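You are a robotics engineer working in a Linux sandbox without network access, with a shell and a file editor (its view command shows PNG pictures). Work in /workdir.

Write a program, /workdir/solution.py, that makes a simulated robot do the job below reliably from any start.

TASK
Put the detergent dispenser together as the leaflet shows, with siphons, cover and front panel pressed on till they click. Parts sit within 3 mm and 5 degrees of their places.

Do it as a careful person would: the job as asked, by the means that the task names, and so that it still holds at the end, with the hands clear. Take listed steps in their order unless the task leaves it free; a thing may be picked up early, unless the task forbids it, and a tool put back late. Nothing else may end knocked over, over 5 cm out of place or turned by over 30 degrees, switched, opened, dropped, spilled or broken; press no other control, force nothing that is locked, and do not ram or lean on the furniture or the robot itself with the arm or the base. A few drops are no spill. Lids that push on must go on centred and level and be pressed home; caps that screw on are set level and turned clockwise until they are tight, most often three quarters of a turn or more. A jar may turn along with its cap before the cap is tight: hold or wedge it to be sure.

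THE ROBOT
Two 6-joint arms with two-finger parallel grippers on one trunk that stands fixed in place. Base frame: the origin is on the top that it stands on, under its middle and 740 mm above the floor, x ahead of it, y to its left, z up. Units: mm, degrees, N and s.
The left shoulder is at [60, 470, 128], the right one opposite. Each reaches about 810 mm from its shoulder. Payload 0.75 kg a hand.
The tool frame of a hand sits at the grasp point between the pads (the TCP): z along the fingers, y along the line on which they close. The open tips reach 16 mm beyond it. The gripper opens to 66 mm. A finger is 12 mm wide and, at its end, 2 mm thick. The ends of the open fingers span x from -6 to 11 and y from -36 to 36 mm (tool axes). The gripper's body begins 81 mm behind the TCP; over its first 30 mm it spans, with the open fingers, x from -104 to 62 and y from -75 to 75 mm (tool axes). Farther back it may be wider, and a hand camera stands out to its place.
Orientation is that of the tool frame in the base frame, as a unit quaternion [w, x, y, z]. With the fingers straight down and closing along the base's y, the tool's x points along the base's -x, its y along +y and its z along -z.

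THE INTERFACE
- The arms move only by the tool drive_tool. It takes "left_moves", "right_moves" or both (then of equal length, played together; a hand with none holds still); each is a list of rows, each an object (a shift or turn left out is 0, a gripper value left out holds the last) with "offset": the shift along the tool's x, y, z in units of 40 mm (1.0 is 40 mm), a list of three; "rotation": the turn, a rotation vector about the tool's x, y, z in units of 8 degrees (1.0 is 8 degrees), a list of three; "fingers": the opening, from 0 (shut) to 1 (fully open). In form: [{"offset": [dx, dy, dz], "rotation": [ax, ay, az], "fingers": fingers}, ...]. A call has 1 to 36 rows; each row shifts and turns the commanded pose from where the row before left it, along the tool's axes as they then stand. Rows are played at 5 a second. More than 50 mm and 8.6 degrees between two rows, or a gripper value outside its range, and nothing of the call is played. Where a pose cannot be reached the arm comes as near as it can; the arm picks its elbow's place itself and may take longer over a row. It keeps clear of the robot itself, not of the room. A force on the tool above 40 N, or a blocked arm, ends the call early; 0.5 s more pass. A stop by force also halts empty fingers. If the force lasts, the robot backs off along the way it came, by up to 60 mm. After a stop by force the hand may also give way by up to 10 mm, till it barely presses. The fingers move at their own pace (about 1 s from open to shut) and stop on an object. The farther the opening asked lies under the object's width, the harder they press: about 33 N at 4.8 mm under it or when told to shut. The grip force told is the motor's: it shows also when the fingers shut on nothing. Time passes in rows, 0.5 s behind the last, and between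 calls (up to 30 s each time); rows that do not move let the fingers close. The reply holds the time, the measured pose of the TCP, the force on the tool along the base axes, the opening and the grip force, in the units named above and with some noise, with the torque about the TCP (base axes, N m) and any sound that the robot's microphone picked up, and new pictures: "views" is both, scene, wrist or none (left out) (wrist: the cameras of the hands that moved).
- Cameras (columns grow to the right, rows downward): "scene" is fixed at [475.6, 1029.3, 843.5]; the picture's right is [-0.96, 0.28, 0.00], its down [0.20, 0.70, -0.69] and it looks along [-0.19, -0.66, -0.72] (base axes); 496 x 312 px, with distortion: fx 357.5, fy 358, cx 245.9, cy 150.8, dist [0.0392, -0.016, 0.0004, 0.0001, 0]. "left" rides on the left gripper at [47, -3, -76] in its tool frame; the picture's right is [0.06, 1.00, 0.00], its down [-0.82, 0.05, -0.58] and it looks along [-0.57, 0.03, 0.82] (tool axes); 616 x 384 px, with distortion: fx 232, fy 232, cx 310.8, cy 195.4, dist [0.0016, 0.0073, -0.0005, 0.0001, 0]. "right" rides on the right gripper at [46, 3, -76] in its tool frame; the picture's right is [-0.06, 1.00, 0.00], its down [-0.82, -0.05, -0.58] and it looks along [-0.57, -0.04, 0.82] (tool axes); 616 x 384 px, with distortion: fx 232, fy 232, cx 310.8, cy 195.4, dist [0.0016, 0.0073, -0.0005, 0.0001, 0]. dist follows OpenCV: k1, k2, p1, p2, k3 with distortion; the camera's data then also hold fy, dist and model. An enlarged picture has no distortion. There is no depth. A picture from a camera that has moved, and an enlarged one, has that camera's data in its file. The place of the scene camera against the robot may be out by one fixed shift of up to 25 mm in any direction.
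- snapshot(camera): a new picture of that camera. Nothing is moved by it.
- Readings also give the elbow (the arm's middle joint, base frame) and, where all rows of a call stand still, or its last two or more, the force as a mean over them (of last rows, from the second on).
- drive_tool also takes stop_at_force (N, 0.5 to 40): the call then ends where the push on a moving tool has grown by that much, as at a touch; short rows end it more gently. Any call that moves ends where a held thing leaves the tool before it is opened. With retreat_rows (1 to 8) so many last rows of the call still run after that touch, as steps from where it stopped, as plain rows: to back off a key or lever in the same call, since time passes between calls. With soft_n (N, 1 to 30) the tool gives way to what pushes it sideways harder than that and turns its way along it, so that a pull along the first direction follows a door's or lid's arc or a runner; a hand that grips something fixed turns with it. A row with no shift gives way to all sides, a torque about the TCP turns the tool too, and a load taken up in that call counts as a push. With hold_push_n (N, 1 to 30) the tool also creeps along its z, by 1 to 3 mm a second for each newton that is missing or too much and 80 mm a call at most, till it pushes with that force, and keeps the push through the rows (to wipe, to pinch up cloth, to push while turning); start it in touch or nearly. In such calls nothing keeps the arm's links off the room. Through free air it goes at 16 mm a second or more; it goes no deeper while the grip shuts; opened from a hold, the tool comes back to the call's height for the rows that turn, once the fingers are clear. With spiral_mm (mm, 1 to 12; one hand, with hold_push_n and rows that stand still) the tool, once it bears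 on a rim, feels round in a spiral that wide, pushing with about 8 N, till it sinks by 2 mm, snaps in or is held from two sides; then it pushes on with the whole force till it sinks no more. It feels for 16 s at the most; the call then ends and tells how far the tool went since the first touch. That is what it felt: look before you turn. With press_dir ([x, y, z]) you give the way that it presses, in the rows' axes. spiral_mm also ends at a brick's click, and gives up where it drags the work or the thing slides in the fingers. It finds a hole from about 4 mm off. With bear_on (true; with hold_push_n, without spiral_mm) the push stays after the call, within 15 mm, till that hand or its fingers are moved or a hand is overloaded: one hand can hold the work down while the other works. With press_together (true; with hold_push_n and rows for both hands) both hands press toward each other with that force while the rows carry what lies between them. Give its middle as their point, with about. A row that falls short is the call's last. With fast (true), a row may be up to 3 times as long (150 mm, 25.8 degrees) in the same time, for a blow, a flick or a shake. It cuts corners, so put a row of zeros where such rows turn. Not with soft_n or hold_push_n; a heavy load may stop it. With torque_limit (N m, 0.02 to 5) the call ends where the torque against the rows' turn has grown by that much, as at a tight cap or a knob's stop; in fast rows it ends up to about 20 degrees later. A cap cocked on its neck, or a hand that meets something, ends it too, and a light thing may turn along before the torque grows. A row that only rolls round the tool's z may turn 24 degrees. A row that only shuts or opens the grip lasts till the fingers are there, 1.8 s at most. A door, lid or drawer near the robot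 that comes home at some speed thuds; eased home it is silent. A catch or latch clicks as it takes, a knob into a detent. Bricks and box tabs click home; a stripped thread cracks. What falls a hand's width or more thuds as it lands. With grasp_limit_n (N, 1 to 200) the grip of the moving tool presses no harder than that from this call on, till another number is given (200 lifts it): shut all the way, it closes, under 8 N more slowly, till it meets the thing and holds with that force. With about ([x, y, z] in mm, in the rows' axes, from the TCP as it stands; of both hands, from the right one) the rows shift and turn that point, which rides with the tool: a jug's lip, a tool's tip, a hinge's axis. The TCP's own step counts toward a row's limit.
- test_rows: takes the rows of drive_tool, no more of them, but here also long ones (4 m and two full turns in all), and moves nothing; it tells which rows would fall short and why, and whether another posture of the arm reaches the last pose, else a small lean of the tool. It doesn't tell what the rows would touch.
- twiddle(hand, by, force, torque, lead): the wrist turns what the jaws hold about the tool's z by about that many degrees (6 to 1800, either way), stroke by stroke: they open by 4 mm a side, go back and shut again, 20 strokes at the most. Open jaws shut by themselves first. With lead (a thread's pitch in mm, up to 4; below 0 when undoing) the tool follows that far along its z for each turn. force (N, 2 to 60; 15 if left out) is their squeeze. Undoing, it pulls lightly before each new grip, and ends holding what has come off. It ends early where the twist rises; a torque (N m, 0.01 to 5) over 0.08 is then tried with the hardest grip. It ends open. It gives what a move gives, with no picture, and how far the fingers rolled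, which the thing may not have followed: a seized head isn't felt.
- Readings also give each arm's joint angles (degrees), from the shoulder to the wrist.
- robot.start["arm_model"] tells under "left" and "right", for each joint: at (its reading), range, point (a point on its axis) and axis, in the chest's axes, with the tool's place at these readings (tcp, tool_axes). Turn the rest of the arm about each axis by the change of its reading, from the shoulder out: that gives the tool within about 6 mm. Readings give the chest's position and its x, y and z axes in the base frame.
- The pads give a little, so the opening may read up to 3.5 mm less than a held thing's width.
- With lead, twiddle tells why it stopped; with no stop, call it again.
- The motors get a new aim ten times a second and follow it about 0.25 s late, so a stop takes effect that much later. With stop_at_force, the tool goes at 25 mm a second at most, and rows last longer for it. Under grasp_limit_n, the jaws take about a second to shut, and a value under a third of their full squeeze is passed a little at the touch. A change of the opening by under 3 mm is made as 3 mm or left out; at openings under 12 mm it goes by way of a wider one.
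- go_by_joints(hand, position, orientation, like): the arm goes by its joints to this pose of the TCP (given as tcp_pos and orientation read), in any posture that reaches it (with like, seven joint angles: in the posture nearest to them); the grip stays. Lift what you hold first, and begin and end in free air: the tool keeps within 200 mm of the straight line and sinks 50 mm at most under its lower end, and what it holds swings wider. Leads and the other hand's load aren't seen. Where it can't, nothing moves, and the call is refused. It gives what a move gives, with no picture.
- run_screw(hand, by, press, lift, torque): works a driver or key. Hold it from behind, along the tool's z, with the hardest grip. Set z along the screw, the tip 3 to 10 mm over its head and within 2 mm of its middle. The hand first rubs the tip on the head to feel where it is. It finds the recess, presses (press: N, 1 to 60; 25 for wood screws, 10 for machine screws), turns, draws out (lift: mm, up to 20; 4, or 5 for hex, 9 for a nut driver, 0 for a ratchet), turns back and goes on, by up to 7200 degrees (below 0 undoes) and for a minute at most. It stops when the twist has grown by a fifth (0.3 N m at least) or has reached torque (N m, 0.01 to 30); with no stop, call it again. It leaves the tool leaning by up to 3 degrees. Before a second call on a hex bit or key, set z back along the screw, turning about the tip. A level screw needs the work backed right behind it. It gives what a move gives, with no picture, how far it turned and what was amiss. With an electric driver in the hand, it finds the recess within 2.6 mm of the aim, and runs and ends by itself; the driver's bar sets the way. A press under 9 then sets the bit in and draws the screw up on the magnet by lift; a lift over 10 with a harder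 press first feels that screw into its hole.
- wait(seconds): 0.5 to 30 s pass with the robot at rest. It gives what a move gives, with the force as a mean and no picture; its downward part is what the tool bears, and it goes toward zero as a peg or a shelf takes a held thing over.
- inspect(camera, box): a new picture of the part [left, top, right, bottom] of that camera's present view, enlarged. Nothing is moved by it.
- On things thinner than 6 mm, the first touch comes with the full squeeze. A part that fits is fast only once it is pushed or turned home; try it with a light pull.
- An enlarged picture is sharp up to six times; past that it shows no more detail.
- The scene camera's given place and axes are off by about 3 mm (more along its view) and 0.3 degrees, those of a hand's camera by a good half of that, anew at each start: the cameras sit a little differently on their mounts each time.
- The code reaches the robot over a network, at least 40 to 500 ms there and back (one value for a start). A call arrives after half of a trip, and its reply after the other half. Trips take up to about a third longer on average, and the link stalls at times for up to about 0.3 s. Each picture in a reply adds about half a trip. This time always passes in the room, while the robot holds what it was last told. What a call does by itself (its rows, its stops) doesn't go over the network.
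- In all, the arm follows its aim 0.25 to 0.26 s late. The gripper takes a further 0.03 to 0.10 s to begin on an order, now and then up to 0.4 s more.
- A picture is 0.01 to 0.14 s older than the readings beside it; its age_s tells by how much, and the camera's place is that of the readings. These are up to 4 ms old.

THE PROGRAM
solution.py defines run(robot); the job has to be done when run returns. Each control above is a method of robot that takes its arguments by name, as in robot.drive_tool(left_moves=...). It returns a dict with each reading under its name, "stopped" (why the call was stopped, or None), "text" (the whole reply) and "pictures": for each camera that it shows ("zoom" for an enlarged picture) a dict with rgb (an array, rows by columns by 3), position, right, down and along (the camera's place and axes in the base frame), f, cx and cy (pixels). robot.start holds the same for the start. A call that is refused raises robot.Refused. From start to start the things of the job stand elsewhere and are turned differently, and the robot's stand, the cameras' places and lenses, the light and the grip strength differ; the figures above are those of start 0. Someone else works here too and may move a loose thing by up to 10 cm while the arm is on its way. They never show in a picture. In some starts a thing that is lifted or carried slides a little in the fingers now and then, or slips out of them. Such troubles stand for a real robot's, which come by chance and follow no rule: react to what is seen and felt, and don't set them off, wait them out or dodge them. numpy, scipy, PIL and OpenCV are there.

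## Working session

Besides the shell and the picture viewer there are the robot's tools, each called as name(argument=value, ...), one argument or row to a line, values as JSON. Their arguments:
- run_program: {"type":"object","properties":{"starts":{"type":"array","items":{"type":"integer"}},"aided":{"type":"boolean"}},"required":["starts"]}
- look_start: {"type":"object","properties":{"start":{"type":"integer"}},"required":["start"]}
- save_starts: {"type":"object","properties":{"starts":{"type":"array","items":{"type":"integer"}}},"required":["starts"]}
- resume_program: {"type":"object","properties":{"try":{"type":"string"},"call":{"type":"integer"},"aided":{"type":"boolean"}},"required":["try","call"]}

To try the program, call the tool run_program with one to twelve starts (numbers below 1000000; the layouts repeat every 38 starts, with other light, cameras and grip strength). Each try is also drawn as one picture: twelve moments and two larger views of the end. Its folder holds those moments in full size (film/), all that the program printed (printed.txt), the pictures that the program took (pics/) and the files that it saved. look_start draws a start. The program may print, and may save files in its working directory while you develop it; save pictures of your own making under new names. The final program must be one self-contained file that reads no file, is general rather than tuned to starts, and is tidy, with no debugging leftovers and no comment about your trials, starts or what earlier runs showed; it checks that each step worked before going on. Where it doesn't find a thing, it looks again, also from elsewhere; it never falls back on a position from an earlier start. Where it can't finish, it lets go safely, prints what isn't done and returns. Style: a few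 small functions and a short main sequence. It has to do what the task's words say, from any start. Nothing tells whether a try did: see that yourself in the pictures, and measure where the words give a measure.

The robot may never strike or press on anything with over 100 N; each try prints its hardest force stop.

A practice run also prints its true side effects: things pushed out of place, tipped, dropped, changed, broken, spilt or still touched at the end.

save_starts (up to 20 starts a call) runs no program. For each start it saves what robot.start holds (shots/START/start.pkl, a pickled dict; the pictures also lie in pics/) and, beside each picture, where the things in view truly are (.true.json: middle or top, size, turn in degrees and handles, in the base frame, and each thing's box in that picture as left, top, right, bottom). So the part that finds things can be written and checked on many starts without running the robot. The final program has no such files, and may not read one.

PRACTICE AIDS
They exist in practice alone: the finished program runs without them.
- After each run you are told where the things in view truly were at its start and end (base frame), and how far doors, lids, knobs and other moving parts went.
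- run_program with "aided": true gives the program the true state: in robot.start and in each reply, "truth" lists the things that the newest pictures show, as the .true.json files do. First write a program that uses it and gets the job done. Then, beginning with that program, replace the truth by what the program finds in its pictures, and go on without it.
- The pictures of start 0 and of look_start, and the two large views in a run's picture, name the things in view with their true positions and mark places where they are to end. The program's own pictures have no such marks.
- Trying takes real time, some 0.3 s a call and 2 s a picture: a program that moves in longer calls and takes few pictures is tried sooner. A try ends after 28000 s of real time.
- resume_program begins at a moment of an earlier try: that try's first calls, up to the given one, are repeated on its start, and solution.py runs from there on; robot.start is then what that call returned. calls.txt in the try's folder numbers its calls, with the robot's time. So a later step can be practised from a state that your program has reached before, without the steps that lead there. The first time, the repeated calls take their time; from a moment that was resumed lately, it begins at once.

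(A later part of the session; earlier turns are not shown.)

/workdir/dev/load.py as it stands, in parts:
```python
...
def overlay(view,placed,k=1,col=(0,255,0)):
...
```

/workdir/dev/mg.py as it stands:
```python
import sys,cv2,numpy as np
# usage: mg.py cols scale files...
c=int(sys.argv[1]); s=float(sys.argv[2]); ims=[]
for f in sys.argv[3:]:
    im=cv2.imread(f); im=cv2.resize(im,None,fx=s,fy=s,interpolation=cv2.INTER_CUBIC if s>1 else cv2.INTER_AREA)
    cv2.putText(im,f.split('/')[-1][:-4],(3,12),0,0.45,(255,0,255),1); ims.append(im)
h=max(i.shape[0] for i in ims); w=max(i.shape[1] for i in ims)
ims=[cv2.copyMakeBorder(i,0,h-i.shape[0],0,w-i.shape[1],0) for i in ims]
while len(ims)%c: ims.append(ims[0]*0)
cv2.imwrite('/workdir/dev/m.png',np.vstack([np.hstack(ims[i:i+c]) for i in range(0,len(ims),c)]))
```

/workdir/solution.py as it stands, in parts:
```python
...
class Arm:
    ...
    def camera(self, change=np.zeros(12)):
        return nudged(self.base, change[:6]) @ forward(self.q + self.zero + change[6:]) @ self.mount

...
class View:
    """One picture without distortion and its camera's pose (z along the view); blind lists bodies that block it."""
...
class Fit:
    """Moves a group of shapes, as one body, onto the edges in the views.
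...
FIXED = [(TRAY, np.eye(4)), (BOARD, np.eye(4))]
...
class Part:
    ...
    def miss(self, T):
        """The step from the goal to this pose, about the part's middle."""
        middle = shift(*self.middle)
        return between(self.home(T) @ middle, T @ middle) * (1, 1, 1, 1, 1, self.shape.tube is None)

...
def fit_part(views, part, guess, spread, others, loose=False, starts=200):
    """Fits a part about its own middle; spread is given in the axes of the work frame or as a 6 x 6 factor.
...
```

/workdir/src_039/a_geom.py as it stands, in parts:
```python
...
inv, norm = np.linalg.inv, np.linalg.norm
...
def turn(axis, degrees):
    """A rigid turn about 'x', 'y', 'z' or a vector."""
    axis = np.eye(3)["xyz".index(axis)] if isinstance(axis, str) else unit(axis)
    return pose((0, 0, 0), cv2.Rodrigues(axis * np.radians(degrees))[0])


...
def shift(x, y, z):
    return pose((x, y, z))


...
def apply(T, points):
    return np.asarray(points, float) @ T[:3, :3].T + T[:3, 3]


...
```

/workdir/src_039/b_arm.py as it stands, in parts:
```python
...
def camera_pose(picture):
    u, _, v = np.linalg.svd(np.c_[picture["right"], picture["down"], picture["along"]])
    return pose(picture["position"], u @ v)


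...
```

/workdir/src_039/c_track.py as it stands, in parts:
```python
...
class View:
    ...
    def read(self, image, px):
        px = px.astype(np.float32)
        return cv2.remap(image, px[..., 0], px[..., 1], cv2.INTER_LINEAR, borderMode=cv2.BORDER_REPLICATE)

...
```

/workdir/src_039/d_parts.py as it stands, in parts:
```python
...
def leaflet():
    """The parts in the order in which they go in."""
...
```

```bash
cd /workdir; cat > /tmp/q.py <<'E'
exec(open('/workdir/dev/load.py').read())
D={1020:[(355,212),(387,245),(296,217),(360,154),(329,186),(279,299),(356,222)],1021:[(355,212),(388,244),(296,216),(361,152),(328,186),(280,300),(357,222)],
1022:[(356,214),(389,246),(299,218),(361,156),(330,187),(280,300),(357,223)],1023:[(356,213),(388,245),(297,217),(362,154),(329,186),(280,300),(357,223)],
1024:[(355,212),(388,245),(298,217),(361,153),(329,186),(279,300),(357,223)],1025:[(356,213),(388,246),(297,220),(360,154),(329,186),(280,300),(357,223)],
1026:[(356,212),(388,245),(298,217),(362,153),(329,186),(280,300),(357,223)],1027:[(355,213),(388,246),(297,218),(362,154),(329,186),(280,300),(357,223)],
1028:[(355,212),(387,245),(296,219),(359,155),(329,186),(280,300),(357,223)],1029:[(356,212),(389,245),(297,216),(361,152),(329,186),(280,300),(357,223)],
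1030:[(355,213),(388,246),(298,218),(361,153),(328,187),(279,301),(356,224)],1031:[(355,213),(388,246),(296,217),(361,153),(328,187),(279,301),(356,223)]}
P=leaflet();order=[P[k] for k in(0,1,3,2,6,7)];print([p.name for p in order])
for s,v in D.items():
    W=shift(*v[-1],0)@turn('z',-135)@shift(0,6.25,0)
    print(s,[round(float(norm(apply(W@p.goal,p.middle)[:2]-x)),1) for p,x in zip(order,v)])
W=shift(0,-25,0)@inv(shift(343,237,0)@turn('z',-135));fs=[]
for s in(1020,1028):
    c=[f for f in sorted(glob.glob('/workdir/runs/040_start%d/pics/*_zoom.json'%s)) if (lambda c:norm(c[:2,3]-(46,-45))<70 and c[2,3]<260)(W@camera_pose(json.load(open(f))))]
    al=sorted(glob.glob('/workdir/runs/040_start%d/pics/*_zoom.png'%s));print(s,[x[-13:-10] for x in c[-12:]],[x[-12:-9] for x in al[-4:]])
E
python3 /tmp/q.py
```

```text
['long divider', 'liquid baffle', 'softener insert', 'bleach insert', 'cover', 'front panel']
1020 [0.2, 0.6, 0.1, 0.8, 1.5, 1.7]
1021 [0.8, 0.5, 1.4, 1.3, 1.3, 1.2]
1022 [1.1, 0.9, 1.9, 1.8, 1.5, 1.7]
1023 [0.2, 0.5, 0.9, 1.3, 0.1, 1.7]
1024 [1.2, 0.5, 1.3, 1.3, 0.1, 1.2]
1025 [0.2, 0.6, 2.1, 0.7, 0.1, 1.7]
1026 [1.0, 0.5, 1.3, 1.8, 0.1, 1.7]
1027 [0.8, 0.6, 0.1, 1.3, 0.1, 1.7]
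1028 [1.2, 1.4, 1.6, 1.9, 0.1, 1.7]
1029 [1.0, 0.8, 1.9, 2.3, 0.1, 1.7]
1030 [1.0, 0.8, 2.1, 2.6, 0.1, 1.7]
1031 [0.2, 0.9, 0.9, 1.8, 1.0, 1.2]
1020 ['399', '416', '417', '490', '491', '496', '497', '524', '525', '545', '551', '575'] ['602', '603', '633', '634']
1028 ['336', '366', '367', '389', '390', '398', '399', '425', '426', '444', '453', '475'] ['534', '535', '560', '561']
```

```bash
cd /workdir; r=runs/040_start; python3 dev/mg.py 4 0.62 ${r}1020/pics/{524,525,551,575}_zoom.png ${r}1028/pics/{425,426,453,475}_zoom.png; python3 dev/t53.py 040_start1030 040_start1029 040_start1025 040_start1022; md5sum solution.py
```

```text
1030 413 tray m0.42 | blea (2.8,2.3)=3.6 yaw 0.1 m0.63 | soft (-0.6,1.7)=1.8 yaw 0.1 m0.59
1029 368 tray m0.46 | blea (0.8,2.1)=2.3 yaw 0.1 m0.66 | soft (0.8,1.7)=1.9 yaw -0.1 m0.61
1025 435 tray m0.46 | blea (1.0,0.1)=1.0 yaw -0.4 m0.60 | soft (-1.8,-1.4)=2.3 yaw 0.1 m0.55
1022 520 tray m0.47 | blea (-0.6,-0.9)=1.0 yaw -0.1 m0.66 | soft (-0.9,1.5)=1.8 yaw -0.0 m0.62
d9a77a4fd4ef6bf863057ba5803ccb65  solution.py
```

View /workdir/dev/m.png

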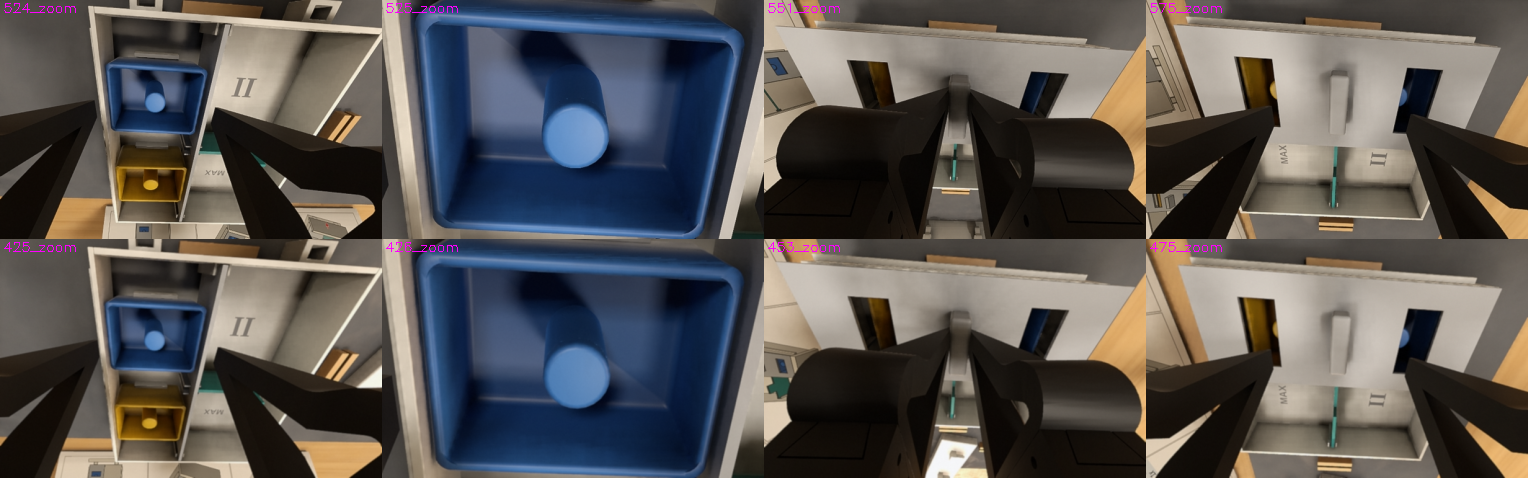

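```bash
cd /workdir; md5sum solution.py; cat > dev/t54.py <<'E'
# the bleach insert's offset over time, from pictures taken right above it
import os
os.environ['OMP_NUM_THREADS']=os.environ['OPENBLAS_NUM_THREADS']='1'
exec(open('/workdir/dev/load.py').read());cv2.setNumThreads(1)
from multiprocessing import Pool
W=shift(0,-25,0)@inv(shift(343,237,0)@turn('z',-135));P=leaflet();firm=FIXED+[(p.shape,p.goal) for p in P[:2]]
def one(f):
    pic=json.load(open(f));pic['rgb']=cv2.imread(f[:-4]+'png')[...,::-1].copy();v=View(pic,W@camera_pose(pic));p=P[2]
    for sp in((14,14,8,4,4,4.),(2,2,2,.6,.6,.6)):
        c=v.camera;fit=Fit([v],[(s,inv(c)@T) for s,T in firm],c,np.array(sp,float),[(q.shape,q.goal) for q in P[2:4]],400);v.camera=c@inv(fit.pose)@c
    g=fit_part([v],p,p.goal,np.array([2,2,.1,.1,.1,1.5]),firm);m=p.miss(g.pose)
    s=fit_part([v],P[4],P[4].goal,np.array([2,2,.1,.1,.1,.1]),firm+[(p.shape,g.pose)]);n=P[4].miss(s.pose)
    cv2.imwrite('/tmp/o_%s.png'%f[-13:-10],overlay(v,[(p.shape,g.pose)]+firm))
    return '%s cam %s f%d tray m%.2f n%d | insert (%.1f,%.1f)=%.1f m%.2f | siphon (%.1f,%.1f) m%.2f'%(f[-13:-10],v.camera[:3,3].round(),v.f,fit.match,fit.seen,m[0],m[1],norm(m[:2]),g.match,n[0],n[1],s.match)
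if __name__=='__main__':
    F=[]
    for f in sorted(glob.glob('/workdir/runs/%s/pics/*_zoom.json'%sys.argv[1])):
        pic=json.load(open(f));c=W@camera_pose(pic)
        if int(f[-13:-10])>170 and norm(c[:2,3]-(46,20))<110 and c[2,3]<260 and pic['f']<450: F.append(f)
    for r in Pool(2).imap(one,F): print(r,flush=True)
E
time python3 dev/t54.py 040_start1030
```

```text
d9a77a4fd4ef6bf863057ba5803ccb65  solution.py
191 cam [ 94.  48. 174.] f291 tray m0.51 n1258 | insert (-0.0,1.4)=1.4 m0.69 | siphon (-0.0,-2.7) m0.16
208 cam [ 95. -44. 193.] f304 tray m0.42 n1297 | insert (0.0,1.6)=1.6 m0.51 | siphon (-3.5,-0.1) m0.17
209 cam [ 95. -44. 192.] f380 tray m0.37 n1124 | insert (0.0,1.5)=1.5 m0.37 | siphon (-2.8,-1.6) m0.20
214 cam [ 93. -43. 178.] f291 tray m0.42 n1247 | insert (0.0,1.7)=1.7 m0.52 | siphon (-3.2,-0.7) m0.19
215 cam [ 93. -43. 178.] f361 tray m0.36 n1115 | insert (-2.7,1.5)=3.1 m0.37 | siphon (-2.9,-1.3) m0.20
233 cam [ 94. -42. 165.] f279 tray m0.40 n1223 | insert (-0.0,1.5)=1.5 m0.46 | siphon (-2.9,-1.3) m0.20
234 cam [ 94. -42. 165.] f362 tray m0.37 n1063 | insert (-3.4,1.4)=3.7 m0.30 | siphon (-2.4,-2.5) m0.24
253 cam [ 95. -44. 172.] f283 tray m0.46 n1247 | insert (-0.1,1.6)=1.6 m0.44 | siphon (-3.2,-0.8) m0.19
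278 cam [ 47.  -1. 175.] f270 tray m0.44 n1059 | insert (-0.1,1.4)=1.4 m0.44 | siphon (-3.7,1.6) m0.11
288 cam [ 49.  -1. 168.] f250 tray m0.43 n1072 | insert (-0.1,1.4)=1.4 m0.42 | siphon (0.3,0.1) m0.11
321 cam [ 49.  -2. 182.] f291 tray m0.51 n1174 | insert (0.2,1.5)=1.5 m0.60 | siphon (0.3,1.7) m0.60
387 cam [ 51. -88. 168.] f264 tray m0.33 n1346 | insert (-1.8,2.0)=2.7 m0.32 | siphon (0.5,2.5) m0.73
413 cam [ 52. -88. 182.] f281 tray m0.42 n1347 | insert (2.8,2.3)=3.6 m0.62 | siphon (0.3,2.8) m0.74
432 cam [ 95.  -3. 185.] f241 tray m0.25 n1265 | insert (5.1,-0.5)=5.2 m0.15 | siphon (-1.0,3.8) m0.12
435 cam [ 98.  -0. 178.] f247 tray m0.24 n1200 | insert (0.5,2.4)=2.5 m0.11 | siphon (1.1,3.0) m0.08
463 cam [102.   1. 212.] f338 tray m0.32 n1290 | insert (3.2,0.8)=3.3 m0.11 | siphon (1.1,1.0) m0.27
real	0m22.860s
user	0m43.117s
sys	0m1.104s
```

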